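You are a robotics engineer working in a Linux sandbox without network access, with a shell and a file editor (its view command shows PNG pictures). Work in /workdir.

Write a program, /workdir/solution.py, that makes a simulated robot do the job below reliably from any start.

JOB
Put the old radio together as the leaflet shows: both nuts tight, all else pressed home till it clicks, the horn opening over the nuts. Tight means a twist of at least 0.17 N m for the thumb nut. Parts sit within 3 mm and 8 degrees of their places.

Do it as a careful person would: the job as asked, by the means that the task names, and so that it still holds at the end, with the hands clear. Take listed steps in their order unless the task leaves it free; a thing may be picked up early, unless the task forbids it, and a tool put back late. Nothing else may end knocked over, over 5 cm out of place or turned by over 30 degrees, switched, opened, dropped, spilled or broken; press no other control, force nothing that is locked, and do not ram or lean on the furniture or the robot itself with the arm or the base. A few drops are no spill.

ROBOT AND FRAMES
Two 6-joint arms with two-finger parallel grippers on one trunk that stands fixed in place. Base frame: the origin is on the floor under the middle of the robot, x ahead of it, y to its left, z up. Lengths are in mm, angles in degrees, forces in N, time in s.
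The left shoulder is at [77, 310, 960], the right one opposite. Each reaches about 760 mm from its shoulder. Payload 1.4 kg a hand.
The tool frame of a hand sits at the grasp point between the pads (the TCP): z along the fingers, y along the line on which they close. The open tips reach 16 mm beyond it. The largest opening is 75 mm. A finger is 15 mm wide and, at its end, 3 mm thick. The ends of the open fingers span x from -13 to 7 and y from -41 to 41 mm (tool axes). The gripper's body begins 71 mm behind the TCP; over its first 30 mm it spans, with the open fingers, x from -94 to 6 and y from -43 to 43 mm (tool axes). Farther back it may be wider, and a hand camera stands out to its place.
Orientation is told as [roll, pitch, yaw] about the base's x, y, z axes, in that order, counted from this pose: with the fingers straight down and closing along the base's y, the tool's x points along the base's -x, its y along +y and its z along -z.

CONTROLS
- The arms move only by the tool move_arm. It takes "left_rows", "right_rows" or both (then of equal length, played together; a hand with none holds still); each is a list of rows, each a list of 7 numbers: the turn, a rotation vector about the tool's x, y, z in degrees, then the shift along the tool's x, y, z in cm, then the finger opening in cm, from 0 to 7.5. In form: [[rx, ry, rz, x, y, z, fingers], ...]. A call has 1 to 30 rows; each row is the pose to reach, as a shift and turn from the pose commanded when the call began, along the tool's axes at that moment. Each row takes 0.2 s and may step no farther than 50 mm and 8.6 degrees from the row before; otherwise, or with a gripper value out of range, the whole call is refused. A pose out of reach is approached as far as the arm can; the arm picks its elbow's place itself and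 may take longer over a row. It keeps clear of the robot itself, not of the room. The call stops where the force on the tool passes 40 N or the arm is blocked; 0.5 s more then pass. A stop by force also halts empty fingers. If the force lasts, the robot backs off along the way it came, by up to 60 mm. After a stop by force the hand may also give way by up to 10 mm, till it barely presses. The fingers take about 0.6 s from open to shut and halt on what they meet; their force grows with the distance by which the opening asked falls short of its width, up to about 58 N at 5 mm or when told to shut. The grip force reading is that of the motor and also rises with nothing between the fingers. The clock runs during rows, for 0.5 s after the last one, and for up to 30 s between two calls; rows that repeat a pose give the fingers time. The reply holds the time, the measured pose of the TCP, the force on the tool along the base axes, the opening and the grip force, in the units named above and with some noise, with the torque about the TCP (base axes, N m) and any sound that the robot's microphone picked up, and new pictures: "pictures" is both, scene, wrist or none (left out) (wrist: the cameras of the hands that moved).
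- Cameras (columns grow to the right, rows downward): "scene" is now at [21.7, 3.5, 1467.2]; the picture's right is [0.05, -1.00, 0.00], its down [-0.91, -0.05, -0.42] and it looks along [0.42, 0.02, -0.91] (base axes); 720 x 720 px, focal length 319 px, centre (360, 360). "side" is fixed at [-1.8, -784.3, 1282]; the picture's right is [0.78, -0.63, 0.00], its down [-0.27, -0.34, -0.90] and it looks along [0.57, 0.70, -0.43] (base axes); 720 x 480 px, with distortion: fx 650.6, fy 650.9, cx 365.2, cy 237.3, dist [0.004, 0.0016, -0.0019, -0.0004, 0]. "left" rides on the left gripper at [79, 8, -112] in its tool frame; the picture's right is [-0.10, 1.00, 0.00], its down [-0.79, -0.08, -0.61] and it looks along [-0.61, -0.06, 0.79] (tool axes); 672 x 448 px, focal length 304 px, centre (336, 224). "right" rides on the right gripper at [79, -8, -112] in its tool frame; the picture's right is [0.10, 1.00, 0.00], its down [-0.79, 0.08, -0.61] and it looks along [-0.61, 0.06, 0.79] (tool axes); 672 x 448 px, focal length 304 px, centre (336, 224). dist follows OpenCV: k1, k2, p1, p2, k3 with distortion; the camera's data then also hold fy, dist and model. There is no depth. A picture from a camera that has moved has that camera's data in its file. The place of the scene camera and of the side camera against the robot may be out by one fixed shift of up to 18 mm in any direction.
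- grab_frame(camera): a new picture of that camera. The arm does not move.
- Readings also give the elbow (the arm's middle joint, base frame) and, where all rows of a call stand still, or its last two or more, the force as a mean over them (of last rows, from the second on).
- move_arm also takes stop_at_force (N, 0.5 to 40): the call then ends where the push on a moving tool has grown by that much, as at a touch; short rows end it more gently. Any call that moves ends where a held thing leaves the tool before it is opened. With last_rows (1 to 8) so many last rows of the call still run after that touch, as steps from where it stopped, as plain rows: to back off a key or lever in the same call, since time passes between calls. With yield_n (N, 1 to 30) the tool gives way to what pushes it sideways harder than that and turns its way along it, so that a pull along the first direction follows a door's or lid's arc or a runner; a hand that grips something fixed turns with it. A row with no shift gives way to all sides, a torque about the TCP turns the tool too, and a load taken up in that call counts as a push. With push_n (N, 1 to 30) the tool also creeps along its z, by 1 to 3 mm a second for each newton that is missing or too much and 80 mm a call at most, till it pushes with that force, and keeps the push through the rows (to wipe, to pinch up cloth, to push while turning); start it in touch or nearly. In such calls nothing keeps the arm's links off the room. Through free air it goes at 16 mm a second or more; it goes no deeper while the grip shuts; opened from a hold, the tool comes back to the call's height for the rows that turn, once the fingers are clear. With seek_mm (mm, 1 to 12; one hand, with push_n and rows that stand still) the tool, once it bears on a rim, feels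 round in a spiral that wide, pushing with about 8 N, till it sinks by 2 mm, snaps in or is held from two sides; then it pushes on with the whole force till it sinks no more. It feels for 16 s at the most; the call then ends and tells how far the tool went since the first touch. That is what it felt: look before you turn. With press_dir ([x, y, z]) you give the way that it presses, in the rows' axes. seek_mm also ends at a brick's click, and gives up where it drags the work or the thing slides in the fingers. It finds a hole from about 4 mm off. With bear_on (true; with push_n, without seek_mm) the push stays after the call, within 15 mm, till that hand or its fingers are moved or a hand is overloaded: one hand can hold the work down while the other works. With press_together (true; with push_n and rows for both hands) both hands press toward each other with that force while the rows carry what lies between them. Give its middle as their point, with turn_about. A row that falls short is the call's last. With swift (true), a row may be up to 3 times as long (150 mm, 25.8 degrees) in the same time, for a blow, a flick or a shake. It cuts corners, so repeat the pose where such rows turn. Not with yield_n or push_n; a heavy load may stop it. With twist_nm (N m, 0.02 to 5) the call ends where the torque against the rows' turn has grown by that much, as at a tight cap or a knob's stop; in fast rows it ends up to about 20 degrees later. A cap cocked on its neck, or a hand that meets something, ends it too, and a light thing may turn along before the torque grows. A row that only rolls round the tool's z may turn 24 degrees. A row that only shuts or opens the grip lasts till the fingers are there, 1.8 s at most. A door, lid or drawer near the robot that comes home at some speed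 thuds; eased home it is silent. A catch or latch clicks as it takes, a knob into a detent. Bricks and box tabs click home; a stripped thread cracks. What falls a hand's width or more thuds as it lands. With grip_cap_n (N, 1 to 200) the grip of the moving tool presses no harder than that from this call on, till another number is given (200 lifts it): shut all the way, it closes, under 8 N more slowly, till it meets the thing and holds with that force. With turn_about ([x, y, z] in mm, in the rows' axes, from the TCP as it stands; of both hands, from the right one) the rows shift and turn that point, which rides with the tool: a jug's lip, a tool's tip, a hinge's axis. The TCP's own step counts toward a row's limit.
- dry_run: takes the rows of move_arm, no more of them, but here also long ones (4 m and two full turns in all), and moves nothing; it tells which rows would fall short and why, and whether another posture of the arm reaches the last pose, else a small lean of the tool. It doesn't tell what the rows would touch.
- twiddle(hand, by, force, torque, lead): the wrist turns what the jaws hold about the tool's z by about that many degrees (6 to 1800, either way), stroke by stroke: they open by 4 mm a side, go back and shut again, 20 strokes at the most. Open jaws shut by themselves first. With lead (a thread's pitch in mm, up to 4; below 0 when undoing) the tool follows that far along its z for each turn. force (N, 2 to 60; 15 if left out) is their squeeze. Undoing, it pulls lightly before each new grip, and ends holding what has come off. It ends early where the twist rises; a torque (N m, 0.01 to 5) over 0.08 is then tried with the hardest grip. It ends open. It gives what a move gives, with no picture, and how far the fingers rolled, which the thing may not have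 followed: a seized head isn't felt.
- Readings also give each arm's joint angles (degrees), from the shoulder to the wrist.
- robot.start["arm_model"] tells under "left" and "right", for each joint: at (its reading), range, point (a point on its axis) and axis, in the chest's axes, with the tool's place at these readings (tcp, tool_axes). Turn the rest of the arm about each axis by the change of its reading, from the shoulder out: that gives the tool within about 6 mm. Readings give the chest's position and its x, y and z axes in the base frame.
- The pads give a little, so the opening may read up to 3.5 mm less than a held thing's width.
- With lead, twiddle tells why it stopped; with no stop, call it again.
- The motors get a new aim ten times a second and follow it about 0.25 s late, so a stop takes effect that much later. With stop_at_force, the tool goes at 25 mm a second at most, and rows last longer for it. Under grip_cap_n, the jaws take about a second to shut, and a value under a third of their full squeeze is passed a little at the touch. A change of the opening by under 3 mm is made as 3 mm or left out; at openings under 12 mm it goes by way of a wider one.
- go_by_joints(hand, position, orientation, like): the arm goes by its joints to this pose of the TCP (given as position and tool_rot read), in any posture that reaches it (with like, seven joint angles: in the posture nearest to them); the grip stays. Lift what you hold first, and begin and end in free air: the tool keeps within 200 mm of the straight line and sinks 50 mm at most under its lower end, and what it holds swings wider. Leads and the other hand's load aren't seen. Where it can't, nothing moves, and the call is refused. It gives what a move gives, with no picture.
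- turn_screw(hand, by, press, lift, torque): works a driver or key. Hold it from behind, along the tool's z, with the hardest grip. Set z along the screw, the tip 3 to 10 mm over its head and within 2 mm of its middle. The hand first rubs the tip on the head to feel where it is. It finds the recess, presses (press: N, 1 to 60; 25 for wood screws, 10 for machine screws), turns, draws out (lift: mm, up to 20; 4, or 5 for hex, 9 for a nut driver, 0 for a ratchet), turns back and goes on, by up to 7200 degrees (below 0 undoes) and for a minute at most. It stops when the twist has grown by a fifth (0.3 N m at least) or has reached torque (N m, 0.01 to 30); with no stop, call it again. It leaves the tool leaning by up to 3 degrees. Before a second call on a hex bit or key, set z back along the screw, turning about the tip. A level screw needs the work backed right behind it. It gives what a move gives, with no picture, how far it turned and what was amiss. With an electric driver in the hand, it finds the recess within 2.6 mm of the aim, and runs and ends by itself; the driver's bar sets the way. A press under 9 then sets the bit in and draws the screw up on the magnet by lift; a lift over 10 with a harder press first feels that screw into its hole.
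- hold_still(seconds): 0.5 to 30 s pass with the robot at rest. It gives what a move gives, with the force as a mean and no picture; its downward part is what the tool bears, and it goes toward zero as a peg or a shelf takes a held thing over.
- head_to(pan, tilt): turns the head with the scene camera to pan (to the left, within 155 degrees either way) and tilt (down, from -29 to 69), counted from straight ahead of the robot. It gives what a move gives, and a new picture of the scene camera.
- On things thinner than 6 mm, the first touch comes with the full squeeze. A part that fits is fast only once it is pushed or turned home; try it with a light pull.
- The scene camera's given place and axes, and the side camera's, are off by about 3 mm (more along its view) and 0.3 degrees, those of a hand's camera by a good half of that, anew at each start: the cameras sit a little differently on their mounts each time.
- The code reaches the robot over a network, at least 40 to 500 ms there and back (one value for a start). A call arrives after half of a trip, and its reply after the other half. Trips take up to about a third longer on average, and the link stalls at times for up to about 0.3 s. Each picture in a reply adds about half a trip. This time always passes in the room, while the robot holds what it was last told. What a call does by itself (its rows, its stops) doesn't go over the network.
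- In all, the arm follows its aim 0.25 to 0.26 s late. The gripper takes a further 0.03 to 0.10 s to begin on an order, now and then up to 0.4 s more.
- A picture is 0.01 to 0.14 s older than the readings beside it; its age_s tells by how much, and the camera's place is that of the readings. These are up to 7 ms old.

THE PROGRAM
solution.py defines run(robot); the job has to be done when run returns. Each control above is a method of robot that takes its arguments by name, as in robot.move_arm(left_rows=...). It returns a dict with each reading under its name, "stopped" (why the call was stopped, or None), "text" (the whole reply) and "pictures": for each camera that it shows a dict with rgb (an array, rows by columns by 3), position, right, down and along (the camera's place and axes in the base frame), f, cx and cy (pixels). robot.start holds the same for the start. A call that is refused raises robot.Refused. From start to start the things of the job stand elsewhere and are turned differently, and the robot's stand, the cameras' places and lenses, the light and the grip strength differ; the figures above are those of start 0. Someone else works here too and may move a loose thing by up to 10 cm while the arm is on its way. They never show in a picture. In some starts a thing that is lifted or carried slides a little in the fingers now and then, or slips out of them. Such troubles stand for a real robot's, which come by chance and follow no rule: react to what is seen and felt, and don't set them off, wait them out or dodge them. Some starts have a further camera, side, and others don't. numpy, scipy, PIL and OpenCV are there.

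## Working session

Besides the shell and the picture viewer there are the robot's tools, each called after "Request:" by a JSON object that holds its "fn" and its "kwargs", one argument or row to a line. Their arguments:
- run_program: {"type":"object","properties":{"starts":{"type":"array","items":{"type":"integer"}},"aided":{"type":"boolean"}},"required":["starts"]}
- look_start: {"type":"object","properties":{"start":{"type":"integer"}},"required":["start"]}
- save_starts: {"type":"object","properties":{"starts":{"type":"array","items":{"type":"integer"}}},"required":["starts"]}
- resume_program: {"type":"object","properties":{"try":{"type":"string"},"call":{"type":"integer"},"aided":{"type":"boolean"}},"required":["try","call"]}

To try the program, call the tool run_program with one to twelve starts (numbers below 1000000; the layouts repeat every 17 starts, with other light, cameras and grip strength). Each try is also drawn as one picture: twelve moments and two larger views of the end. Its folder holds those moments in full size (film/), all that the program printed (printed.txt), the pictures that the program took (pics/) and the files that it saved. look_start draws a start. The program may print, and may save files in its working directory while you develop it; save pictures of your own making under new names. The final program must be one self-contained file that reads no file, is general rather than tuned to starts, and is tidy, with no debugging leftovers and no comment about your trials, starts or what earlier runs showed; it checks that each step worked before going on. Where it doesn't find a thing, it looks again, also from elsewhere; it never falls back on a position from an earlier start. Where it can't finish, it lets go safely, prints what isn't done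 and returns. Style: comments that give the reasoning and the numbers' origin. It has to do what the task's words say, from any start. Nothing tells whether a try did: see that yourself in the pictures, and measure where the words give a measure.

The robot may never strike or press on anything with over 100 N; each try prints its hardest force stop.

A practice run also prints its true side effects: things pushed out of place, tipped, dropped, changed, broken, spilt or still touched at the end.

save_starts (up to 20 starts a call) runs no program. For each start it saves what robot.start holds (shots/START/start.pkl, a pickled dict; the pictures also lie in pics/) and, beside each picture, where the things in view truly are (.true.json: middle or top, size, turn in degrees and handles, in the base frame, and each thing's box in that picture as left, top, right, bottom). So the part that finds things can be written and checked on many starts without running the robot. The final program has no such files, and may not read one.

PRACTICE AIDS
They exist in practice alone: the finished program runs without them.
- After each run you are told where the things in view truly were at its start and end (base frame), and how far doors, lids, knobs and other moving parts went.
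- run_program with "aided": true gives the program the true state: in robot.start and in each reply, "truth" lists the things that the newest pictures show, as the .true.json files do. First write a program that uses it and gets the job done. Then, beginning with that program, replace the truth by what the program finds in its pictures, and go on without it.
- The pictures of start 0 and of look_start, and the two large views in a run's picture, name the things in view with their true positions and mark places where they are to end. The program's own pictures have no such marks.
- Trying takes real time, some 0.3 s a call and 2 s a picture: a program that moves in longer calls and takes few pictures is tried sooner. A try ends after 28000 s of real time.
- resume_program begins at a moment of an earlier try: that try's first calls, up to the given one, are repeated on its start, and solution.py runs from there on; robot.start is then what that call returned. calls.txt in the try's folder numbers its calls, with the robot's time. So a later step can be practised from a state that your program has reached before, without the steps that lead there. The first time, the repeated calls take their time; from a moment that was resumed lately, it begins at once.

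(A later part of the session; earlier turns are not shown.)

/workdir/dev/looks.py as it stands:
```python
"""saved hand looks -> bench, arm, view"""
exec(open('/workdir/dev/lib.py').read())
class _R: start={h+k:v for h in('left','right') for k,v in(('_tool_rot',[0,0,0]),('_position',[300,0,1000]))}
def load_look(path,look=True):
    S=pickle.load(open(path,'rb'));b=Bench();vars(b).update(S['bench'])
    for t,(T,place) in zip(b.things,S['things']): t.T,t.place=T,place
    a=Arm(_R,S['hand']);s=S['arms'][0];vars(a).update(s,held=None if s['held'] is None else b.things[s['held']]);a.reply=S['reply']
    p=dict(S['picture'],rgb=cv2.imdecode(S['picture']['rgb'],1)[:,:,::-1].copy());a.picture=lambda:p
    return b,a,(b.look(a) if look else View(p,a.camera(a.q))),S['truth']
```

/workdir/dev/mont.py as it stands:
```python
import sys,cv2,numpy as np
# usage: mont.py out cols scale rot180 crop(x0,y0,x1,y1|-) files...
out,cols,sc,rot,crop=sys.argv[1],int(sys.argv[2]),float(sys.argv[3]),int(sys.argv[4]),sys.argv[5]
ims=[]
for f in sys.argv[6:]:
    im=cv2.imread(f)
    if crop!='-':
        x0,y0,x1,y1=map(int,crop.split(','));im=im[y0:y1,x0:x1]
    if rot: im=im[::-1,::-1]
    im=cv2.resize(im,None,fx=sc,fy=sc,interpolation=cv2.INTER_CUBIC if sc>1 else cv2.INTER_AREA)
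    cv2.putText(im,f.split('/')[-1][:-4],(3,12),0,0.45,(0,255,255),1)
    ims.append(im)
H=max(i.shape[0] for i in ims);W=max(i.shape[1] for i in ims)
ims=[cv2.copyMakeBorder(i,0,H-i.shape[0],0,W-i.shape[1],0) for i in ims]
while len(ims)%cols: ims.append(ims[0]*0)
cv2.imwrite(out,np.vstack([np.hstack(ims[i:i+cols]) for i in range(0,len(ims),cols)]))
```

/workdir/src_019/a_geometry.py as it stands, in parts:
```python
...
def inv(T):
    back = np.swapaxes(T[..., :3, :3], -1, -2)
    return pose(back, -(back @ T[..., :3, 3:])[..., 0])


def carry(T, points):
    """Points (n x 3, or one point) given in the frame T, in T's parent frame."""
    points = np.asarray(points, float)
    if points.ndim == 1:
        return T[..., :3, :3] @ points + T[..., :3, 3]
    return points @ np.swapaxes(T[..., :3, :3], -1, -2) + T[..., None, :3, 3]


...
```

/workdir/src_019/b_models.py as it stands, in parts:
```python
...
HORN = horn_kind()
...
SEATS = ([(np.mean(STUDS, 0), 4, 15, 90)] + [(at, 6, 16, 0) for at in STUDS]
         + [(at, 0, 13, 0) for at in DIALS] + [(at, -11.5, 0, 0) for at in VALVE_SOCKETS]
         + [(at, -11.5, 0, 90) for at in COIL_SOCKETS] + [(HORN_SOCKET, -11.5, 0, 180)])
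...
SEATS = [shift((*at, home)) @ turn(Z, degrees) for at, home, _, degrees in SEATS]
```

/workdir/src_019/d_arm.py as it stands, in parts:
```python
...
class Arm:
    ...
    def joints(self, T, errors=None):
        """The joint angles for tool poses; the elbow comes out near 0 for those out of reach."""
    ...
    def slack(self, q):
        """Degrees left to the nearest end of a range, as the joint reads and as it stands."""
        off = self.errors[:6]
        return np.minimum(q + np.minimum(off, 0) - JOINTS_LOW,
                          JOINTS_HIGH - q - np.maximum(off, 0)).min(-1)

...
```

```bash
cd /workdir; for s in 35 39; do echo == $s; grep "PLAN horn\|push\|SETBACK\|lined up\|STOPPED" runs/020_start$s/log.txt | sed 's/   */ /g; s/ lag \[[^]]*\]//' | cut -c1-260; done
```

```text
== 35
 157.4 PLAN horn R grip 392 at [-28.2 0. 148.2] z [-0.64, -0.0, -0.77] cost 3.4 take 1.4 put 2.1 final
 205.4 lined up: tilt 40 eye [-102.8 -8.9 194.4] gap 22.0
 225.5 push (6, (0, 0), [([579.0, -163.0, 895.0], -89.0, 1)], [0.05, 0.53, 0.05, 4.82, 0.55, -0.18], [-0.02, -0.08, 0.32, -0.15, 0.18, 0.19]) -> [-1.1 0.9 -1. ] turn [ 0.2 0.1 -0. ] F [6.4, 2.4, 5.9] T [-0.03, 0.21, -0.01] 
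 228.4 push (11, (0, 0), [([579.0, -163.0, 895.0], -89.0, 1)], [0.06, 0.75, 0.4, 8.09, 0.98, -0.18], [-0.0, 0.08, 0.27, 0.43, 0.39, 0.22]) -> [-5. 1. -3.] turn [0.2 0.8 0.1] F [-0.6, -0.3, 5.9] T [-0.06, -0.11, -0.02] 
 231.4 push (16, (0, 0), [([578.0, -163.0, 894.0], -89.0, 1)], [0.02, 1.03, 0.73, 11.8, 1.35, -0.13], [0.07, 0.16, 0.25, 0.92, 0.69, 0.18]) -> [-8.6 1.9 -4.4] turn [0.3 1.4 0.4] F [4.6, 1.0, 10.2] T [-0.1, -0.15, 0.0] 
 234.1 push (16, (1, 0), [([579.0, -163.0, 894.0], -89.0, 1)], [0.03, 0.71, 1.32, 10.51, 1.47, -0.13], [0.06, 0.49, -0.36, 1.43, 0.65, 0.23]) -> [-8.7 1.8 -4.4] turn [0.2 1.6 0.3] F [0.3, -0.3, 10.3] T [-0.11, -0.11, 0.01] 
 236.5 push (16, (2, 0), [([578.0, -163.0, 894.0], -89.0, 1)], [0.03, 0.87, 1.04, 9.75, 1.5, -0.13], [0.06, 0.33, -0.12, 1.23, 0.65, 0.28]) -> [-8.6 2. -4.1] turn [0.3 1.5 0.3] F [4.0, 0.7, 10.2] T [-0.14, 0.01, -0.04] 
 239.2 push (16, (3, 0), [([578.0, -163.0, 894.0], -89.0, 1)], [0.11, 0.76, 1.27, 8.49, 1.49, -0.0], [-0.01, 0.43, -0.37, 1.38, 0.71, 0.22]) -> [-8. 1.5 -3.8] turn [0.3 1.5 0.3] F [-0.1, -0.6, 9.2] T [-0.19, 0.1, -0.05] 
 241.7 push (16, (4, 0), [([579.0, -163.0, 895.0], -89.0, 1)], [-0.03, 0.62, 1.36, 7.54, 1.57, 0.05], [0.12, 0.57, -0.5, 1.27, 0.66, 0.22]) -> [-7.2 2.8 -4. ] turn [0.3 1.4 0.4] F [-2.0, -1.3, 7.4] T [-0.15, 0.14, 0.0] 
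 244.1 push (16, (5, 0), [([580.0, -162.0, 894.0], -89.0, 0)], [-0.02, 0.71, 0.94, 7.47, 1.66, 0.05], [0.11, 0.48, -0.12, 0.25, 0.58, 0.26]) -> [-3.1 3.6 -4. ] turn [0.4 0.7 0.3] F [5.4, 0.7, 10.0] T [-0.22, 0.19, 0.0] 
 246.8 push (16, (2, 1.5), [([580.0, -162.0, 894.0], -89.0, 0)], [0.1, 0.59, 1.24, 9.71, 2.39, 0.37], [0.11, 0.6, -0.32, 0.77, 1.0, 0.15]) -> [-5.8 4.6 -4.6] turn [0.5 1.2 0.6] F [-0.4, -0.9, 6.8] T [-0.2, -0.22, -0.07] 
 249.4 push (16, (2, -1.5), [([580.0, -162.0, 895.0], -89.0, 0)], [0.11, 0.76, 1.01, 10.16, 0.23, -0.29], [-0.13, 0.44, -0.09, 0.66, 0.74, 0.18]) -> [-5.2 1.3 -4.4] turn [0.4 1.1 0.2] F [4.4, 0.8, 8.5] T [0.01, -0.14, 0.02] 
 251.9 push (16, (0, 0), [([578.0, -162.0, 894.0], -89.0, 1)], [0.01, 1.1, 0.72, 11.82, 1.23, -0.34], [0.08, 0.1, 0.27, 1.0, 0.9, 0.43]) -> [-9.3 3.5 -4.1] turn [0.6 1.5 0.3] F [7.9, 1.4, 10.1] T [-0.07, -0.13, 0.03] 
 254.5 push (16, (-1.5, 0), [([577.0, -162.0, 894.0], -90.0, 2)], [0.07, 1.24, 0.71, 13.01, 1.04, -0.39], [0.03, -0.03, 0.33, 1.55, 1.13, 0.42]) -> [-12.8 3.1 -4.1] turn [0.6 2. 0.4] F [6.9, 1.4, 12.3] T [-0.06, -0.08, 0.03] 
 257.2 push (21, (0, 0), [([576.0, -162.0, 894.0], -90.0, 3)], [0.05, 1.76, 0.39, 15.42, 1.71, -0.42], [0.08, -0.18, 0.92, 1.91, 1.26, 0.57]) -> [-18.6 3. -6.7] turn [0.6 2.8 0.4] F [3.8, 0.6, 14.5] T [0.0, -0.17, -0.02] 
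 259.7 push (21, (1, 0), [([576.0, -162.0, 894.0], -90.0, 3)], [0.1, 1.29, 1.34, 14.16, 1.67, -0.31], [0.04, 0.29, -0.05, 2.59, 1.41, 0.5]) -> [-18. 3.3 -6. ] turn [0.6 3. 0.5] F [1.5, 0.2, 14.5] T [0.03, -0.08, 0.01] 
 262.0 push (21, (2, 0), [([576.0, -162.0, 894.0], -90.0, 3)], [0.16, 1.26, 1.28, 13.2, 1.63, -0.3], [-0.02, 0.31, -0.02, 2.61, 1.51, 0.55]) -> [-18.4 3.2 -6.5] turn [0.7 3.1 0.5] F [3.8, 1.1, 15.2] T [-0.05, 0.01, -0.02] 
 264.4 push (21, (3, 0), [([576.0, -163.0, 894.0], -90.0, 3)], [0.19, 1.4, 1.08, 12.54, 1.64, -0.2], [-0.05, 0.17, 0.14, 2.25, 1.58, 0.53]) -> [-16.9 3.7 -5.7] turn [0.8 2.8 0.5] F [2.8, 0.9, 16.1] T [-0.09, 0.07, -0.01] 
 267.0 push (21, (4, 0), [([577.0, -163.0, 894.0], -90.0, 2)], [0.15, 1.25, 1.24, 11.64, 1.79, -0.12], [-0.01, 0.32, -0.06, 1.9, 1.48, 0.55]) -> [-13.9 4.5 -5.3] turn [0.9 2.4 0.5] F [4.6, 1.2, 15.2] T [-0.06, 0.21, 0.01] 
 270.3 push (21, (5, 0), [([578.0, -163.0, 894.0], -90.0, 1)], [0.21, 0.92, 1.69, 10.51, 1.77, -0.08], [-0.07, 0.65, -0.54, 1.73, 1.5, 0.58]) -> [-10.5 5.1 -5.1] turn [1. 2.1 0.4] F [5.4, 0.7, 14.4] T [-0.11, 0.25, 0.03] 
 273.6 push (21, (2, 1.5), [([578.0, -162.0, 894.0], -90.0, 1)], [0.25, 1.2, 1.25, 13.58, 2.81, 0.11], [0.01, 0.37, -0.02, 1.55, 1.63, 0.59]) -> [-12.4 6. -5.5] turn [1.1 2.2 0.6] F [2.4, -1.6, 13.0] T [-0.15, -0.18, -0.03] 
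 276.8 push (21, (2, -1.5), [([578.0, -162.0, 894.0], -90.0, 1)], [0.13, 1.15, 1.36, 13.64, 0.58, -0.44], [-0.11, 0.42, -0.12, 1.67, 1.42, 0.51]) -> [-12. 3.7 -5.5] turn [0.8 2.2 0.4] F [4.0, 0.8, 15.0] T [0.05, -0.08, 0.03] 
 280.0 push (21, (0, 0), [([577.0, -162.0, 894.0], -90.0, 2)], [0.07, 1.33, 1.13, 15.1, 1.71, -0.36], [0.08, 0.24, 0.18, 2.28, 1.39, 0.58]) -> [-17.6 3.9 -6.6] turn [0.7 2.9 0.5] F [7.2, 2.1, 15.2] T [-0.09, -0.09, -0.03] 
 283.2 push (21, (-1.5, 0), [([574.0, -162.0, 895.0], -90.0, 4)], [0.16, 1.46, 1.34, 15.97, 1.46, -0.63], [-0.02, 0.12, 0.04, 3.45, 1.59, 0.71]) -> [-23.5 2.6 -6.2] turn [0.6 3.8 0.4] F [2.7, 0.4, 15.3] T [-0.02, -0.25, -0.05] 
 286.0 push (26, (0, 0), [([573.0, -163.0, 895.0], -90.0, 5)], [0.2, 2.13, 1.17, 18.89, 2.0, -0.48], [-0.02, -0.18, 0.49, 3.83, 1.97, 0.68]) -> [-28.4 2.9 -6.7] turn [0.8 4.4 0.6] F [9.1, 1.0, 21.5] T [-0.04, 0.05, -0.04] 
 288.9 push (26, (1, 0), [([573.0, -163.0, 895.0], -90.0, 5)], [0.11, 1.86, 1.64, 17.9, 2.22, -0.43], [0.08, 0.09, -0.01, 4.18, 1.9, 0.71]) -> [-28.3 3.6 -6.6] turn [0.7 4.5 0.7] F [6.5, 0.6, 21.6] T [-0.03, 0.02, -0.04] 
 291.7 push (26, (2, 0), [([573.0, -163.0, 895.0], -90.0, 4)], [0.13, 1.94, 1.4, 17.28, 2.21, -0.42], [0.06, 0.01, 0.2, 3.84, 1.9, 0.72]) -> [-27.2 3.7 -6.7] turn [0.7 4.3 0.7] F [7.2, 0.8, 21.9] T [-0.15, 0.15, -0.03] 
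 294.2 push (26, (3, 0), [([574.0, -162.0, 895.0], -90.0, 4)], [0.28, 1.69, 1.69, 16.03, 2.07, -0.22], [-0.09, 0.26, -0.13, 3.88, 2.08, 0.6]) -> [-25.9 3.3 -7. ] turn [0.8 4.3 0.7] F [1.5, 0.5, 19.7] T [-0.15, 0.13, -0.11] 
 296.8 push (26, (4, 0), [([574.0, -162.0, 894.0], -90.0, 4)], [0.27, 1.86, 1.24, 15.63, 2.12, -0.13], [-0.08, 0.09, 0.29, 3.2, 2.1, 0.59]) -> [-24. 4. -7.1] turn [1. 3.9 0.7] F [3.9, 0.7, 18.1] T [-0.17, 0.12, -0.08] 
 299.4 push (26, (5, 0), [([575.0, -162.0, 894.0], -90.0, 3)], [0.25, 1.6, 1.56, 14.26, 2.16, -0.1], [-0.06, 0.35, -0.08, 3.2, 2.1, 0.66]) -> [-22.4 4.8 -7.1] turn [1. 3.8 0.7] F [4.3, -0.2, 19.6] T [-0.13, 0.18, -0.01] 
 301.9 push (26, (2, 1.5), [([574.0, -162.0, 894.0], -90.0, 4)], [0.2, 1.95, 1.07, 17.42, 3.29, 0.09], [0.11, -0.0, 0.51, 3.05, 2.15, 0.66]) -> [-24.8 5.9 -7.4] turn [1. 3.9 0.9] F [7.7, 0.0, 20.0] T [-0.16, -0.04, 0.05] 
 304.6 push (26, (2, -1.5), [([574.0, -162.0, 894.0], -90.0, 4)], [0.19, 1.74, 1.45, 17.32, 0.93, -0.43], [-0.11, 0.21, 0.14, 3.36, 2.02, 0.52]) -> [-24.2 3. -7.5] turn [0.8 4. 0.7] F [2.3, 0.2, 19.5] T [0.09, -0.03, -0.02] 
 307.4 push (26, (0, 0), [([574.0, -163.0, 895.0], -90.0, 4)], [0.35, 1.88, 1.34, 19.17, 1.77, -0.4], [-0.16, 0.07, 0.31, 3.67, 2.28, 0.64]) -> [-27.1 3.4 -7.6] turn [1. 4.4 0.7] F [4.2, 0.4, 20.0] T [-0.09, -0.16, -0.07] 
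 310.0 push (26, (-1.5, 0), [([572.0, -163.0, 895.0], -90.0, 5)], [0.29, 2.05, 1.39, 20.42, 1.85, -0.47], [-0.1, -0.1, 0.33, 4.24, 2.31, 0.7]) -> [-30.4 3.3 -6.9] turn [0.9 4.8 0.8] F [9.3, 2.3, 22.1] T [-0.04, -0.13, -0.05] 
 314.4 push (0,) -> [0.6 3.1 0.5] turn [ 0.8 -0.1 -0. ] F [5.5, 1.4, 1.4] T [0.1, 0.17, 0.02] 
 316.2 SETBACK it did not click
 337.4 PLAN horn R grip 191 at [ 0. 0.2 46.8] z [-0.0, -0.77, -0.64] cost 6.1 take 2.5 put 3.6 final
 379.8 SETBACK the way is out of reach
 432.3 SETBACK no hand can take it as it lies
== 39
 139.2 PLAN horn R grip 392 at [-28.2 0. 148.2] z [-0.64, -0.0, -0.77] cost 3.4 take 1.4 put 2.1 final
 179.9 lined up: tilt 41 eye [-101.2 -14.5 195.7] gap 22.0
 198.6 push (6, (0, 0), [([579.0, -213.0, 895.0], -90.0, 1)], [-0.05, 0.48, 0.46, 4.58, 0.3, 0.02], [0.08, -0.02, -0.09, 0.34, 0.19, -0.01]) -> [-1.7 1.3 0.2] turn [0.1 0.2 0.2] F [3.7, 0.7, 4.8] T [-0.04, -0.03, -0.01] 
 201.3 push (11, (0, 0), [([579.0, -213.0, 895.0], -90.0, 1)], [0.06, 0.77, 0.68, 8.24, 0.5, 0.15], [-0.01, 0.06, 0.01, 0.85, 0.4, -0.14]) -> [-5.8 0.3 -1.9] turn [0.1 1. 0.3] F [6.2, 1.3, 8.6] T [-0.08, 0.14, -0.05] 
 204.2 push (16, (0, 0), [([578.0, -213.0, 894.0], -90.0, 2)], [0.07, 1.26, 0.7, 12.31, 0.77, 0.12], [-0.0, -0.06, 0.31, 1.25, 0.55, -0.13]) -> [-10. 0.5 -3.3] turn [0.1 1.6 0.4] F [6.6, 1.6, 13.0] T [-0.11, -0.02, -0.05] 
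 206.6 push (16, (1, 0), [([578.0, -213.0, 894.0], -90.0, 2)], [-0.03, 1.25, 0.7, 11.52, 0.84, 0.15], [0.1, -0.04, 0.29, 1.26, 0.54, -0.12]) -> [-10.1 1.4 -3.3] turn [0.1 1.6 0.5] F [6.6, 0.7, 12.5] T [-0.07, -0.05, -0.03] 
 209.5 push (16, (2, 0), [([578.0, -213.0, 894.0], -90.0, 1)], [0.1, 1.13, 0.79, 10.58, 0.75, 0.22], [-0.02, 0.07, 0.16, 1.16, 0.65, -0.16]) -> [-8.9 0.8 -3.4] turn [0.2 1.4 0.5] F [4.7, 0.4, 11.9] T [-0.12, 0.07, -0.07] 
 212.7 push (16, (3, 0), [([579.0, -213.0, 894.0], -90.0, 1)], [0.04, 1.0, 0.89, 9.67, 0.87, 0.26], [0.04, 0.2, 0.03, 0.97, 0.57, -0.14]) -> [-7.3 1.4 -3.4] turn [0.1 1.2 0.5] F [4.1, 1.6, 11.1] T [-0.17, 0.02, -0.02] 
 215.0 push (16, (4, 0), [([580.0, -213.0, 895.0], -90.0, 1)], [0.02, 0.86, 1.0, 8.83, 0.91, 0.25], [0.05, 0.34, -0.12, 0.67, 0.55, -0.09]) -> [-4.9 1.9 -3.3] turn [0.2 0.9 0.5] F [0.4, -0.3, 8.3] T [-0.16, -0.04, -0.05] 
 217.7 push (16, (5, 0), [([580.0, -213.0, 894.0], -90.0, 0)], [0.1, 0.96, 0.68, 8.15, 0.81, 0.32], [-0.02, 0.23, 0.16, 0.17, 0.68, -0.11]) -> [-3.3 2.1 -3.3] turn [0.3 0.6 0.5] F [-0.9, 0.7, 7.2] T [-0.19, -0.1, -0.04] 
 220.7 push (16, (2, 1.5), [([579.0, -212.0, 894.0], -90.0, 1)], [0.04, 1.11, 0.61, 10.79, 1.69, 0.46], [0.15, 0.09, 0.33, 0.5, 1.0, -0.01]) -> [-6.5 4.9 -3.5] turn [0.6 1. 0.8] F [1.1, -0.3, 9.4] T [-0.23, -0.18, -0.05] 
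 223.5 push (16, (2, -1.5), [([579.0, -212.0, 894.0], -90.0, 1)], [-0.01, 0.83, 1.24, 10.37, -0.36, -0.05], [-0.02, 0.37, -0.3, 1.11, 0.65, -0.11]) -> [-6.4 1.4 -3.2] turn [0.2 1.2 0.5] F [5.9, 2.0, 10.1] T [0.02, -0.03, -0.01] 
 226.3 push (16, (0, 0), [([578.0, -212.0, 895.0], -90.0, 1)], [0.04, 0.99, 1.23, 11.95, 0.35, 0.16], [0.04, 0.22, -0.21, 1.72, 1.03, -0.14]) -> [-10.8 2.9 -3.3] turn [0.4 1.8 0.8] F [2.0, 0.5, 10.0] T [-0.06, -0.2, -0.04] 
 229.5 push (16, (-1.5, 0), [([576.0, -212.0, 894.0], -90.0, 2)], [0.09, 1.7, 0.09, 14.26, 0.42, 0.09], [-0.01, -0.49, 0.99, 1.24, 1.0, -0.1]) -> [-13.5 2. -3.5] turn [0.4 1.8 0.7] F [6.6, 0.8, 13.0] T [-0.03, -0.11, 0.0] 
 232.2 push (21, (0, 0), [([575.0, -213.0, 894.0], -90.0, 3)], [0.13, 1.46, 1.34, 15.19, 0.64, 0.14], [-0.03, 0.12, 0.01, 3.09, 1.27, -0.07]) -> [-20.6 2. -5.6] turn [0.4 3.3 0.8] F [3.7, 0.5, 14.9] T [-0.04, -0.23, -0.02] 
 234.4 push (21, (1, 0), [([576.0, -213.0, 894.0], -90.0, 3)], [0.08, 1.17, 1.88, 14.56, 0.86, 0.09], [0.04, 0.42, -0.55, 3.57, 1.17, 0.0]) -> [-20.8 2.3 -5.5] turn [0.3 3.5 0.8] F [2.4, 0.4, 15.4] T [-0.01, -0.2, -0.03] 
 236.8 push (21, (2, 0), [([575.0, -213.0, 894.0], -90.0, 3)], [0.07, 1.56, 1.14, 14.26, 0.83, 0.14], [0.04, 0.03, 0.16, 2.94, 1.22, -0.03]) -> [-20.4 2.5 -5.5] turn [0.4 3.2 0.8] F [5.1, 1.3, 16.2] T [-0.02, -0.01, 0.02] 
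 239.4 push (21, (3, 0), [([576.0, -213.0, 894.0], -90.0, 3)], [0.03, 1.49, 1.22, 13.39, 0.85, 0.21], [0.08, 0.09, 0.04, 2.59, 1.23, -0.05]) -> [-17.7 3.3 -4.8] turn [0.5 2.8 0.9] F [3.3, 1.1, 15.7] T [0.0, -0.05, -0.02] 
 242.0 push (21, (4, 0), [([577.0, -213.0, 894.0], -90.0, 2)], [0.04, 1.43, 1.11, 12.75, 0.86, 0.19], [0.07, 0.15, 0.11, 1.94, 1.23, 0.03]) -> [-14.3 4. -4.9] turn [0.6 2.3 0.8] F [3.7, -0.6, 15.8] T [0.02, 0.09, 0.02] 
 244.4 push (21, (5, 0), [([578.0, -213.0, 894.0], -90.0, 1)], [0.17, 1.32, 1.09, 12.11, 0.77, 0.3], [-0.06, 0.25, 0.09, 1.23, 1.38, -0.0]) -> [-9.9 4.2 -4.6] turn [0.8 1.7 0.8] F [1.6, 0.5, 13.1] T [-0.05, -0.05, -0.01] 
 246.7 push (21, (2, 1.5), [([577.0, -212.0, 894.0], -90.0, 2)], [0.15, 1.25, 1.54, 13.89, 1.8, 0.45], [0.08, 0.33, -0.28, 2.19, 1.56, 0.12]) -> [-14.1 6. -4.5] turn [0.9 2.4 1. ] F [3.2, -1.0, 14.6] T [-0.15, -0.19, -0.04] 
 249.0 push (21, (2, -1.5), [([577.0, -213.0, 894.0], -90.0, 2)], [0.05, 1.37, 1.38, 14.21, -0.25, -0.17], [-0.05, 0.21, -0.1, 2.3, 1.21, 0.11]) -> [-15.1 2.9 -4.6] turn [0.6 2.5 0.6] F [4.1, 0.9, 14.5] T [0.05, -0.18, 0.01] 
 251.3 push (21, (0, 0), [([576.0, -213.0, 894.0], -90.0, 3)], [0.03, 1.49, 1.13, 15.88, 0.76, -0.11], [0.08, 0.1, 0.22, 2.78, 1.3, 0.24]) -> [-20.2 4.1 -6.1] turn [0.6 3.2 0.7] F [7.6, 0.4, 16.4] T [-0.01, -0.04, 0.03] 
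 253.8 push (21, (-1.5, 0), [([574.0, -213.0, 894.0], -90.0, 4)], [-0.02, 1.77, 0.94, 17.42, 0.81, -0.1], [0.14, -0.17, 0.47, 3.22, 1.26, 0.18]) -> [-23.9 3.6 -5.9] turn [0.5 3.6 0.8] F [8.4, 0.3, 19.6] T [-0.04, -0.13, 0.0] 
 256.4 push (26, (0, 0), [([573.0, -212.0, 895.0], -90.0, 5)], [0.07, 2.1, 1.42, 19.77, 1.19, -0.2], [0.07, -0.13, 0.28, 4.17, 1.37, 0.3]) -> [-28.6 3.1 -6.3] turn [0.5 4.4 0.7] F [8.8, 1.8, 23.5] T [-0.07, -0.1, -0.07] 
 259.1 push (26, (1, 0), [([573.0, -212.0, 895.0], -90.0, 4)], [0.2, 1.91, 1.59, 19.18, 1.19, -0.14], [-0.05, 0.05, 0.08, 4.26, 1.5, 0.3]) -> [-28.4 2.6 -6.8] turn [0.6 4.5 0.7] F [8.8, 2.3, 22.7] T [-0.1, -0.05, -0.09] 
 261.3 push (26, (2, 0), [([574.0, -212.0, 895.0], -90.0, 4)], [0.1, 1.55, 2.26, 17.75, 1.27, -0.08], [0.05, 0.42, -0.62, 4.7, 1.52, 0.31]) -> [-27.7 3.8 -6.4] turn [0.6 4.6 0.8] F [3.0, 0.0, 21.4] T [-0.09, -0.09, -0.09] 
 263.4 push (26, (3, 0), [([574.0, -212.0, 895.0], -90.0, 4)], [0.09, 1.83, 1.67, 17.49, 1.17, -0.01], [0.06, 0.13, -0.06, 4.0, 1.64, 0.27]) -> [-26.3 4.5 -6.3] turn [0.8 4.2 0.9] F [6.3, -0.5, 22.4] T [-0.06, 0.03, -0.06] 
 265.9 push (26, (4, 0), [([575.0, -212.0, 894.0], -90.0, 3)], [0.14, 1.79, 1.48, 16.75, 1.18, 0.0], [0.01, 0.17, 0.08, 3.4, 1.68, 0.33]) -> [-23.5 4.9 -6.7] turn [0.9 3.8 0.8] F [3.4, -0.3, 19.1] T [-0.07, -0.11, -0.06] 
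 268.4 push (26, (5, 0), [([576.0, -212.0, 894.0], -90.0, 3)], [0.17, 1.47, 1.83, 15.55, 1.08, 0.15], [-0.01, 0.48, -0.31, 3.24, 1.86, 0.28]) -> [-21. 5.8 -6.9] turn [1. 3.6 0.9] F [2.7, -1.3, 18.3] T [-0.01, -0.12, -0.01] 
 270.7 push (26, (2, 1.5), [([575.0, -212.0, 894.0], -90.0, 3)], [0.21, 1.7, 1.7, 18.01, 2.25, 0.27], [0.07, 0.26, -0.08, 3.73, 1.89, 0.42]) -> [-25.1 6.4 -7. ] turn [1.1 4.1 0.9] F [3.4, -0.4, 19.9] T [-0.15, -0.24, -0.04] 
 273.5 push (26, (2, -1.5), [([574.0, -212.0, 894.0], -90.0, 4)], [0.08, 1.75, 1.62, 18.39, 0.06, -0.29], [-0.04, 0.21, 0.01, 3.73, 1.66, 0.33]) -> [-25.2 4.1 -7.1] turn [0.8 4.1 0.8] F [3.5, -0.4, 20.4] T [0.04, -0.15, 0.0] 
 276.5 push (26, (0, 0), [([573.0, -212.0, 895.0], -90.0, 5)], [0.13, 2.04, 1.45, 20.08, 0.95, -0.12], [0.02, -0.07, 0.25, 4.15, 1.85, 0.35]) -> [-28.8 5. -6.6] turn [0.9 4.5 0.9] F [9.9, 0.9, 23.0] T [-0.05, -0.14, -0.03] 
 279.1 push (26, (-1.5, 0), [([569.0, -214.0, 895.0], -90.0, 7)], [0.18, 1.76, 2.02, 19.62, 1.17, -0.04], [-0.03, 0.22, -0.26, 6.46, 1.66, 0.24]) -> [-40.6 1.4 -8.5] turn [0.4 6.5 0.8] F [9.2, -0.2, 24.0] T [0.08, -0.12, 0.0] 
 284.7 push (0,) -> [-1.6 3.2 0.1] turn [0.5 0.2 0.1] F [1.4, 1.2, -1.5] T [0.04, 0.02, 0.01] 
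 287.1 SETBACK it did not click
 307.3 PLAN horn R grip 392 at [-28.2 0. 148.2] z [-0.64, -0.0, -0.77] cost 6.5 take 2.9 put 2.1 final
 342.5 lined up: tilt 41 eye [-102.9 -10.6 195.3] gap 21.8
 357.4 push (6, (0, 0), [([579.0, -213.0, 895.0], -89.0, 1)], [0.14, 0.54, 0.16, 4.89, 0.04, -0.02], [-0.12, -0.09, 0.22, -0.06, 0.43, 0.06]) -> [-0.9 0.9 -0.5] turn [0.4 0.1 0.1] F [6.4, 1.6, 5.7] T [0.01, 0.11, 0.02] 
 359.9 push (11, (0, 0), [([578.0, -213.0, 895.0], -89.0, 1)], [0.26, 0.66, 0.83, 7.89, 0.19, 0.06], [-0.22, 0.17, -0.15, 0.94, 0.68, 0.02]) -> [-5.5 0.3 -2.1] turn [0.4 1. 0.2] F [-1.0, -0.3, 5.2] T [0.0, -0.15, -0.03] 
 362.4 push (16, (0, 0), [([577.0, -213.0, 895.0], -89.0, 2)], [0.22, 1.15, 0.83, 12.04, 0.54, 0.08], [-0.16, 0.06, 0.18, 1.21, 0.78, 0.04]) -> [-9.2 0.7 -3.5] turn [0.4 1.5 0.3] F [4.9, 0.9, 10.9] T [-0.13, -0.13, -0.07] 
 364.8 push (16, (1, 0), [([578.0, -213.0, 895.0], -89.0, 2)], [0.17, 0.93, 1.2, 10.92, 0.64, 0.13], [-0.11, 0.28, -0.23, 1.51, 0.72, 0.01]) -> [-9. 0.9 -3.4] turn [0.3 1.6 0.3] F [5.0, 1.7, 10.9] T [-0.16, -0.15, -0.05] 
 367.5 push (16, (2, 0), [([578.0, -213.0, 894.0], -89.0, 2)], [0.13, 0.82, 1.25, 9.95, 0.67, 0.11], [-0.07, 0.38, -0.3, 1.48, 0.7, 0.04]) -> [-8.7 1.3 -3.8] turn [0.3 1.6 0.3] F [0.0, 0.0, 9.4] T [-0.13, -0.07, -0.07] 
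 370.3 push (16, (3, 0), [([578.0, -213.0, 894.0], -89.0, 2)], [0.31, 0.83, 1.19, 9.02, 0.62, 0.13], [-0.25, 0.37, -0.28, 1.36, 0.77, 0.05]) -> [-7.9 0.1 -3.7] turn [0.4 1.5 0.2] F [0.1, 0.6, 9.7] T [-0.17, -0.06, -0.1] 
 372.7 push (16, (4, 0), [([578.0, -213.0, 895.0], -89.0, 1)], [0.16, 0.68, 1.4, 8.02, 0.74, 0.17], [-0.09, 0.52, -0.53, 1.26, 0.71, 0.07]) -> [-6.3 1.5 -3.4] turn [0.4 1.3 0.3] F [0.7, -0.7, 8.6] T [-0.11, 0.1, -0.07] 
 375.1 push (16, (5, 0), [([580.0, -213.0, 895.0], -89.0, 1)], [0.12, 0.59, 1.36, 7.38, 0.62, 0.22], [-0.06, 0.6, -0.53, 0.76, 0.83, 0.05]) -> [-3.5 2.8 -3.3] turn [0.5 0.9 0.4] F [-1.0, -0.3, 7.6] T [-0.09, -0.09, -0.07] 
 377.7 push (16, (2, 1.5), [([579.0, -212.0, 895.0], -89.0, 1)], [0.11, 0.63, 1.51, 9.76, 1.6, 0.48], [0.07, 0.57, -0.58, 1.32, 1.04, 0.05]) -> [-6.9 4.4 -3.6] turn [0.6 1.4 0.7] F [0.5, -0.6, 7.0] T [-0.17, -0.18, -0.01] 
 380.2 push (16, (2, -1.5), [([578.0, -212.0, 895.0], -89.0, 1)], [0.14, 0.65, 1.52, 9.96, -0.49, -0.12], [-0.19, 0.55, -0.58, 1.39, 0.69, 0.0]) -> [-6.6 0.3 -3.5] turn [0.3 1.4 0.2] F [1.0, 0.6, 8.1] T [-0.01, -0.18, -0.03] 
 382.4 push (16, (0, 0), [([577.0, -212.0, 894.0], -89.0, 2)], [0.09, 0.84, 1.37, 11.71, 0.45, 0.08], [-0.03, 0.37, -0.36, 1.73, 0.86, 0.02]) -> [-10.1 2.1 -3.8] turn [0.4 1.8 0.5] F [5.8, 1.8, 12.5] T [-0.06, -0.05, -0.01] 
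 384.6 push (16, (-1.5, 0), [([576.0, -212.0, 895.0], -89.0, 3)], [0.24, 0.97, 1.51, 12.67, 0.23, 0.01], [-0.17, 0.24, -0.44, 2.52, 1.07, 0.05]) -> [-14. 1.1 -3.3] turn [0.5 2.4 0.5] F [2.7, 0.8, 11.5] T [-0.05, -0.23, -0.08] 
 386.7 push (21, (0, 0), [([574.0, -212.0, 894.0], -89.0, 4)], [0.1, 1.62, 1.07, 15.33, 0.74, 0.06], [-0.01, -0.03, 0.27, 2.88, 1.11, 0.1]) -> [-20.5 1.8 -5.6] turn [0.4 3.2 0.6] F [7.8, 1.1, 17.2] T [-0.04, -0.08, -0.03] 
 388.9 push (21, (1, 0), [([574.0, -212.0, 894.0], -89.0, 4)], [0.21, 1.35, 1.61, 14.28, 0.64, 0.04], [-0.12, 0.24, -0.3, 3.37, 1.23, 0.12]) -> [-20.5 1.6 -5.3] turn [0.5 3.4 0.6] F [3.1, -0.6, 15.0] T [-0.1, -0.15, -0.01] 
 391.6 push (21, (2, 0), [([574.0, -212.0, 894.0], -89.0, 4)], [0.12, 1.55, 1.18, 13.73, 0.8, 0.05], [-0.03, 0.03, 0.1, 2.98, 1.15, 0.17]) -> [-20.2 2.2 -5.3] turn [0.5 3.2 0.6] F [6.4, 1.3, 15.6] T [-0.08, -0.02, -0.04] 
 394.0 push (21, (3, 0), [([575.0, -212.0, 894.0], -89.0, 3)], [0.25, 1.42, 1.2, 12.85, 0.68, 0.05], [-0.16, 0.16, 0.04, 2.69, 1.28, 0.2]) -> [-18.3 2. -5.6] turn [0.6 3. 0.5] F [4.2, 0.5, 15.9] T [-0.05, 0.02, -0.01] 
 396.4 push (21, (4, 0), [([576.0, -212.0, 894.0], -89.0, 2)], [0.17, 1.3, 1.36, 12.21, 0.71, 0.13], [-0.07, 0.28, -0.15, 2.15, 1.34, 0.2]) -> [-14.1 3.8 -4.8] turn [0.8 2.4 0.6] F [4.7, 0.8, 16.1] T [-0.06, 0.08, 0.01] 
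 398.8 push (21, (5, 0), [([578.0, -212.0, 894.0], -89.0, 2)], [0.18, 1.02, 1.65, 11.23, 0.77, 0.18], [-0.09, 0.55, -0.49, 1.71, 1.32, 0.21]) -> [-9.9 4.2 -4.5] turn [0.8 1.9 0.6] F [5.7, -0.2, 14.1] T [-0.06, 0.12, -0.06] 
 401.0 push (21, (2, 1.5), [([577.0, -212.0, 894.0], -89.0, 2)], [0.22, 1.3, 1.14, 14.01, 1.68, 0.41], [-0.01, 0.28, 0.12, 1.74, 1.58, 0.24]) -> [-13.6 5.6 -5.8] turn [1. 2.3 0.8] F [7.3, -1.3, 14.0] T [-0.15, -0.14, -0.03] 
 404.0 push (21, (2, -1.5), [([576.0, -212.0, 894.0], -89.0, 2)], [0.2, 1.41, 0.97, 14.22, -0.45, -0.22], [-0.21, 0.17, 0.3, 1.81, 1.31, 0.25]) -> [-14.4 2.4 -6. ] turn [0.8 2.4 0.4] F [6.7, 0.2, 14.9] T [0.08, -0.1, 0.06] 
 407.1 push (21, (0, 0), [([575.0, -213.0, 894.0], -89.0, 3)], [0.18, 1.33, 1.49, 15.01, 0.56, -0.13], [-0.08, 0.26, -0.15, 3.17, 1.43, 0.38]) -> [-20.5 3.5 -5.9] turn [0.8 3.4 0.5] F [3.5, 0.4, 15.4] T [-0.03, -0.21, 0.0] 
 410.1 push (21, (-1.5, 0), [([574.0, -212.0, 895.0], -89.0, 4)], [0.16, 1.39, 1.66, 16.5, 0.58, -0.17], [-0.06, 0.2, -0.26, 3.84, 1.45, 0.38]) -> [-23.9 3.2 -5.7] turn [0.7 3.9 0.6] F [4.1, 0.7, 17.6] T [-0.04, -0.23, 0.0] 
 413.0 push (26, (0, 0), [([573.0, -213.0, 895.0], -89.0, 5)], [0.2, 1.5, 2.27, 18.92, 0.97, -0.16], [-0.08, 0.47, -0.59, 4.69, 1.57, 0.45]) -> [-27.9 3.2 -7.1] turn [0.7 4.7 0.5] F [5.4, -0.1, 20.7] T [-0.06, -0.24, -0.07] 
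 415.8 push (26, (1, 0), [([573.0, -213.0, 895.0], -89.0, 5)], [0.11, 1.48, 2.26, 18.44, 1.17, -0.12], [0.02, 0.49, -0.6, 4.7, 1.48, 0.44]) -> [-28. 3.5 -7.2] turn [0.7 4.7 0.6] F [4.3, 0.1, 19.9] T [-0.03, -0.22, -0.03] 
 418.3 push (26, (2, 0), [([573.0, -212.0, 895.0], -89.0, 4)], [0.25, 1.69, 1.81, 18.02, 1.03, -0.13], [-0.13, 0.27, -0.17, 4.07, 1.58, 0.44]) -> [-26.1 3.1 -7. ] turn [0.8 4.3 0.5] F [3.8, 0.7, 20.5] T [-0.08, -0.09, -0.08] 
 421.1 push (26, (3, 0), [([573.0, -212.0, 895.0], -89.0, 4)], [0.2, 1.73, 1.68, 17.01, 1.1, -0.05], [-0.07, 0.23, -0.09, 3.72, 1.6, 0.46]) -> [-24.4 4. -6.7] turn [0.9 4. 0.6] F [4.4, 0.1, 19.5] T [-0.07, -0.06, -0.05] 
 423.6 push (26, (4, 0), [([574.0, -212.0, 895.0], -89.0, 4)], [0.27, 1.6, 1.84, 15.79, 0.97, -0.01], [-0.14, 0.36, -0.29, 3.67, 1.77, 0.47]) -> [-23.2 4.4 -6.6] turn [1. 3.9 0.6] F [3.3, 0.7, 18.8] T [-0.05, -0.1, -0.05] 
 425.9 push (26, (5, 0), [([575.0, -212.0, 894.0], -89.0, 3)], [0.16, 1.69, 1.39, 15.38, 1.1, 0.03], [-0.02, 0.27, 0.12, 2.94, 1.74, 0.52]) -> [-21.2 5.7 -7.3] turn [1.1 3.5 0.7] F [3.4, -0.5, 18.4] T [-0.08, 0.0, -0.07] 
 428.9 push (26, (2, 1.5), [([574.0, -212.0, 894.0], -89.0, 4)], [0.28, 1.6, 1.73, 17.69, 2.01, 0.24], [-0.02, 0.36, -0.12, 3.46, 2.0, 0.56]) -> [-23.3 6.7 -7.3] turn [1.3 3.9 0.8] F [3.3, -1.4, 19.3] T [-0.12, -0.22, -0.04] 
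 431.2 push (26, (2, -1.5), [([574.0, -212.0, 894.0], -89.0, 4)], [0.26, 1.53, 1.91, 17.75, -0.05, -0.28], [-0.24, 0.43, -0.3, 3.71, 1.69, 0.48]) -> [-23.4 3.1 -7.2] turn [1. 4. 0.4] F [7.5, 1.5, 20.1] T [0.06, -0.17, -0.05] 
 433.3 push (26, (0, 0), [([573.0, -212.0, 895.0], -89.0, 4)], [0.32, 1.74, 1.82, 19.52, 0.8, -0.18], [-0.19, 0.22, -0.13, 4.12, 1.91, 0.56]) -> [-26.7 4.3 -6.9] turn [1.1 4.4 0.6] F [4.7, 1.5, 20.0] T [-0.07, -0.29, -0.08] 
 435.5 push (26, (-1.5, 0), [([571.0, -213.0, 895.0], -89.0, 6)], [0.21, 1.66, 2.0, 20.31, 0.91, -0.14], [-0.07, 0.31, -0.25, 5.18, 1.87, 0.52]) -> [-33. 4. -8.2] turn [0.9 5.4 0.7] F [5.7, 0.4, 20.9] T [0.09, -0.32, -0.05] 
 439.9 push (0,) -> [-0.8 3.9 0.6] turn [ 1. 0.1 -0.1] F [4.5, 0.8, 1.3] T [0.05, 0.15, 0.02] 
 442.6 SETBACK it did not click
 462.2 PLAN horn R grip 264 at [-16.3 0.6 150.4] z [-0.5, -0.75, -0.43] cost 9.3 take 5.6 put 3.5 final
 498.1 lined up: tilt 66 eye [-109.5 -57.9 188.7] gap 26.4
 514.7 push (6, (0, 0), [([578.0, -208.0, 896.0], -90.0, 3)], [0.13, 0.53, 0.11, 3.42, -3.16, -2.36], [-0.1, -0.1, 0.19, -0.68, 0.34, 1.24]) -> [-0.4 2. 2.4] turn [ 0.8 0.3 -0.4] F [5.4, -2.1, 6.3] T [0.02, 0.13, -0.04] 
 517.2 push (11, (0, 0), [([577.0, -208.0, 896.0], -90.0, 3)], [0.12, 0.78, 0.56, 5.07, -5.04, -2.82], [-0.07, -0.01, -0.0, -0.03, -0.06, 0.8]) -> [-1.2 0.6 0.7] turn [ 0.4 0.6 -0.4] F [-1.4, 0.0, 9.3] T [0.12, -0.02, -0.02] 
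 520.1 push (16, (0, 0), [([577.0, -207.0, 894.0], -91.0, 3)], [-0.01, 0.92, 1.04, 6.54, -6.76, -3.5], [0.07, 0.21, -0.22, 0.86, -0.73, 0.54]) -> [-3.4 -0.2 -2.4] turn [-0.1 1.3 -0.7] F [0.4, 1.4, 11.5] T [0.28, -0.11, -0.03] 
 522.7 push (16, (1, 0), [([578.0, -208.0, 894.0], -91.0, 2)], [0.07, 0.96, 0.84, 6.65, -6.97, -3.81], [-0.01, 0.17, -0.05, 0.4, -0.95, 0.93]) -> [-2.5 -1.1 -2.6] turn [-0.1 1.3 -1.1] F [0.7, 0.5, 12.4] T [0.44, -0.04, 0.16] snap
 526.8 push (0,) -> [1.4 0.5 2.2] turn [ 0.7 0.3 -1. ] F [2.4, -2.3, -0.6] T [0.16, 0.16, 0.04] snap
```

```bash
cd /workdir; awk '/316.2/{p=1} p' runs/020_start35/log.txt | grep -v " loose #" | cut -c1-200 | head -60; for k in link knob valve coil; do echo $k; for r in runs/019_*; do awk -v k=$k '/STEP/{on=index($0,k)} on && /push \([0-9]+,\)/ && /snap/ && !/push \(0/ {print $3}' $r/log.txt; done | sort | uniq -c | tr '\n' ' '; echo; done; echo; awk '/it did not click/{n++} n>=2' runs/020_start37/log.txt | grep -v " loose #" | cut -c1-200 | head -30
```

```text
 316.2   SETBACK it did not click
 328.5 survey #77 cabinet [535.  -48.4 815.6] [0.  0.  0.1] ['horn']
 333.2    look 133
 337.4 PLAN horn R grip 191 at [ 0.   0.2 46.8] z [-0.0, -0.77, -0.64] cost 6.1 take 2.5 put 3.6 final
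 343.5    look 135
 344.0   take horn [-0.8 -2.1  1.1] [ 1.5 -0.2  0.3]
 345.5   at grip horn [-0.8 -1.1  0.2] [0.2 0.2 0.2]
 346.5   gripped right gap 14.1 horn 14.00
 349.0    look 139
 349.2    held #108 0.47 133.57 [ 574.8 -170.7  835.6] z [0.0, 0.02, 1.0]
 349.4    held #109 0.51 151.78 [ 575.1 -168.3  836.7] z [0.01, 0.02, 1.0]
 353.6    look 142
 353.8   posts 347 7.47 [[-307.11462579975773, 22.171854368780174, 197.6561191317253], [-131.9260898738586, 270.92706530971543, 196.02369178582182]] [1. 1.] [1.8 1.9]
 361.4    look 144
 361.5    socket #110 0.94 [535.9 -48.7 817.8] z [0.01, 0.01, 1.0]
 366.6    look 146
 366.7    socket #111 0.87 [536.5 -49.1 815.5] z [-0.0, 0.0, 1.0]
 367.6    horn #112 0.78 [ 577.  -171.9  830.6] z [-0.03, 0.02, 1.0]
 367.6    horn #113 0.92 [ 577.  -171.9  830.6] z [-0.03, 0.02, 1.0]
 367.7    horn #114 0.86 [ 576.9 -171.8  830.5] z [-0.03, 0.02, 1.0]
 367.7    horn #115 0.94 [ 576.9 -171.8  830.5] z [-0.03, 0.02, 1.0]
 367.7   line up right gap 14.1 [-1.8  1.5 11.9] [ 1.2  1.9 -2.5] [0. 0. 0.] [0. 0. 0.]
 372.3    look 148
 373.1    socket #116 0.88 [536.7 -49.2 815.6] z [0.0, 0.0, 1.0]
 378.9    look 150
 379.0    socket #117 0.93 [535.7 -49.5 817.6] z [0.01, 0.01, 1.0]
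 379.7    horn #118 0.76 [ 573.5 -166.3  819.8] z [0.02, -0.02, 1.0]
 379.7    horn #119 0.41 [ 573.5 -166.3  819.8] z [0.02, -0.02, 1.0]
 379.8    horn #120 0.74 [ 573.2 -165.3  819.4] z [0.02, -0.02, 1.0]
 379.8    horn #121 0.43 [ 573.2 -165.3  819.4] z [0.02, -0.02, 1.0]
 379.8   line up right gap 14.1 [ 1.9 -5.   0.8] [-1.4 -1.  -2.2] [0. 0. 0.] [0. 0. 0.]
 379.8   SETBACK the way is out of reach
 383.4    look 152
 383.6    held #122 0.43 116.29 [ 581.7 -172.5  851.5] z [-0.02, 0.01, 1.0]
 383.9    held #123 0.40 152.62 [ 583.3 -169.6  847. ] z [-0.07, -0.01, 1.0]
 392.8    look 155
 393.0    held #124 0.51 265.45 [ 559.2 -275.1  781.2] z [0.02, -0.01, 1.0]
 393.3    held #125 0.14 426.79 [ 574.5 -283.7  747.9] z [-0.34, 0.11, 0.94]
 396.3   laid right gap 14.1 [-0.7  0.8  0.1] [0.1 0.  0.1] [-0.1  0.1  0.1 -0.5 -0.3 -0.1]
 407.7 survey #126 cabinet [535.  -48.4 815.6] [0.  0.  0.1] ['horn']
 414.5    look 162
 432.3 survey #154 cabinet [535.  -48.4 815.6] [0.  0.  0.1] []
 432.3   SETBACK no hand can take it as it lies
 432.3 RESULT 11 False
link

knob
      1 (16,)       4 (21,)       2 (26,)       1 (31,) 
valve
      3 (21,)      10 (26,)       3 (31,) 
coil
      3 (16,)       3 (21,)       1 (26,)       1 (36,) 

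 553.0   SETBACK it did not click
 564.9 survey #124 cabinet [525.7 -14.7 808.4] [ 0.   0.  -0.6] ['horn']
 569.4    look 231
 575.5 PLAN horn R grip 191 at [ 0.   0.2 46.8] z [-0.0, -0.77, -0.64] cost 5.4 take 1.7 put 3.7 final
 581.9    look 233
 582.4   take horn [-0.2 -6.5 10.1] [ 0.6  1.  -1.1]
 584.6   at grip horn [-2.3 -0.3  3.7] [0.3 0.  0.2]
 586.6   at grip horn [-3.3 -0.4  0.8] [-0.1 -1.5 -0.1]
 586.6   SETBACK the fingers met something
 586.6 RESULT 11 False
```

View /workdir/runs/020_start35/film.png

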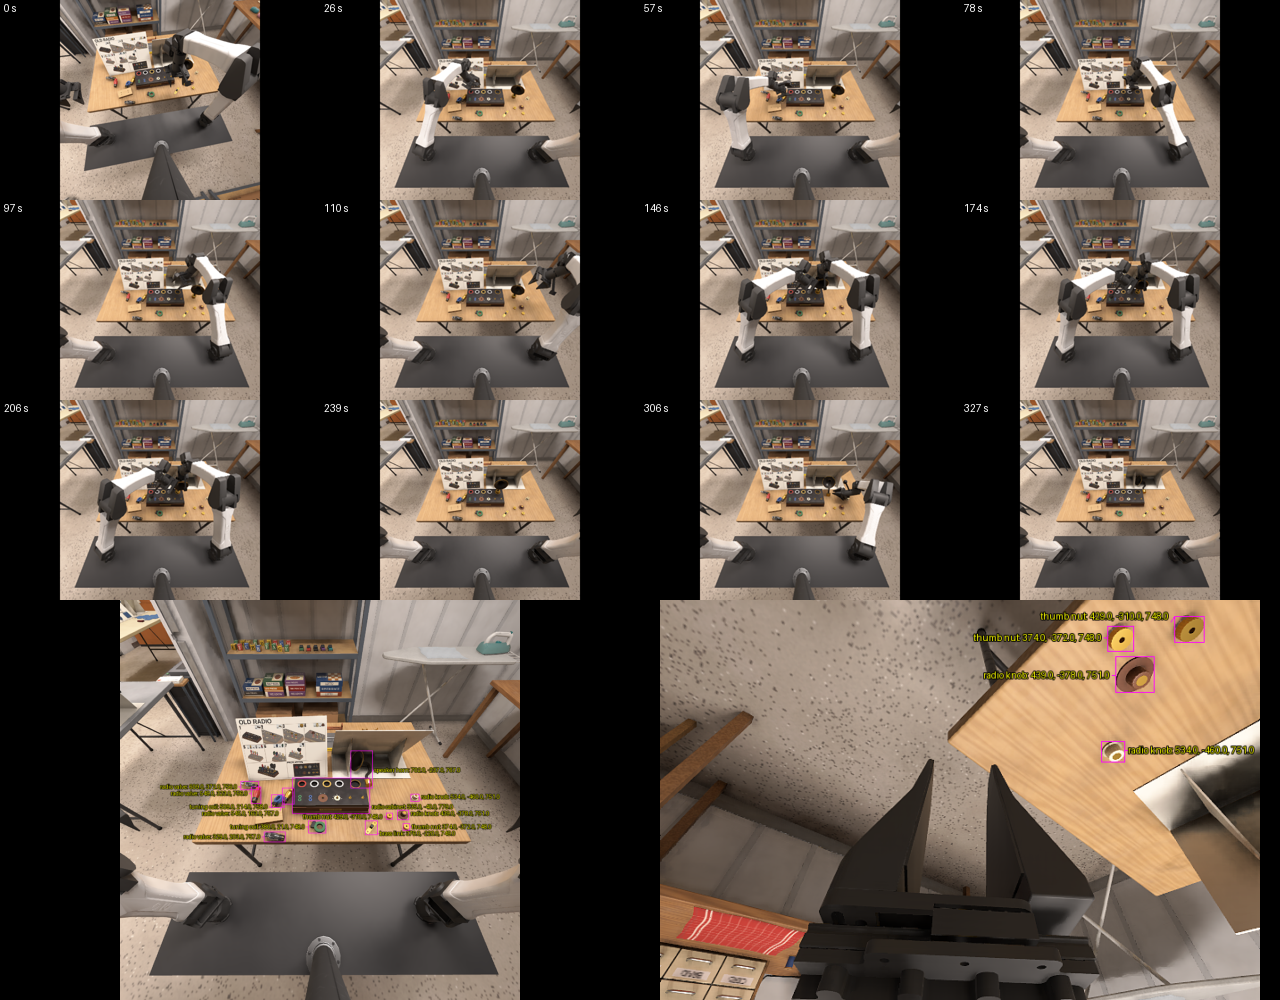

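```bash
cd /workdir; cat > /tmp/t.py <<'EOF'
exec(open('/workdir/dev/looks.py').read())
for n in (139,152,155):
    b,arm,v,tr=load_look('runs/020_start35/looks/%04d.pkl'%n)
    print(n,arm.q,arm.errors[:6],arm.slack(arm.q),[(t['centre'],t['yaw'],t['tilt']) for t in tr if 'horn' in t['name']], carry(arm.part,HORN.shape.middle))
seat=b.cabinet@SEATS[11]
print(arm.joints(seat@HORN.grips[191]), arm.joints(seat@inv(arm.grip)))
EOF
python /tmp/t.py; grep -n "^1[56][0-9] " runs/020_start35/calls.txt | cut -c1-150; ls runs/020_start35/pics | tail -20;  python dev/mont.py v/a.png 3 1 0 - runs/020_start35/o/012[2-6]*
```

```text
139 [-1.57 67.97 43.74 69.49 49.24 86.16] [-0.22  0.37 -1.21  4.24  0.23 -1.2 ] 14.268071530447468 [([579.0, -160.0, 928.0], -89.0, 2)] [ 577.5  -170.14  938.46]
152 [-1.91 73.14 30.   78.99 49.7  83.65] [-0.22  0.37 -1.21  4.24  0.23 -1.2 ] 3.025944164156744 [([580.0, -161.0, 945.0], -88.0, 4)] [ 580.49 -169.98  960.16]
155 [-14.42  54.8   83.19  34.36  49.98 100.78] [-0.22  0.37 -1.21  4.24  0.23 -1.2 ] 17.216103763565087 [([564.0, -266.0, 877.0], -111.0, 1)] [ 564.99 -276.93  885.2 ]
[-1.68 67.81 51.7  59.43 49.73 88.14] [-1.9  67.45 52.64 59.   50.61 88.87]
150:150 287.2 s grab_frame
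151:151 290.1 s move_arm
152:152 290.3 s grab_frame
153:153 296.8 s move_arm
154:154 299.6 s move_arm
155:155 299.8 s grab_frame
156:156 303.0 s move_arm
157:157 304.3 s move_arm
158:158 306.4 s move_arm
159:159 310.1 s move_arm
160:160 310.3 s grab_frame
161:161 318.7 s move_arm
162:162 318.9 s grab_frame
163:163 326.4 s move_arm
164:164 326.6 s grab_frame
169_left.json
169_left.png
172_left.json
172_left.png
174_left.json
174_left.png
176_left.json
176_left.png
178_left.json
178_left.png
181_right.json
181_right.png
184_right.json
184_right.png
190_scene.json
190_scene.png
192_right.json
192_right.png
194_scene.json
194_scene.png
```

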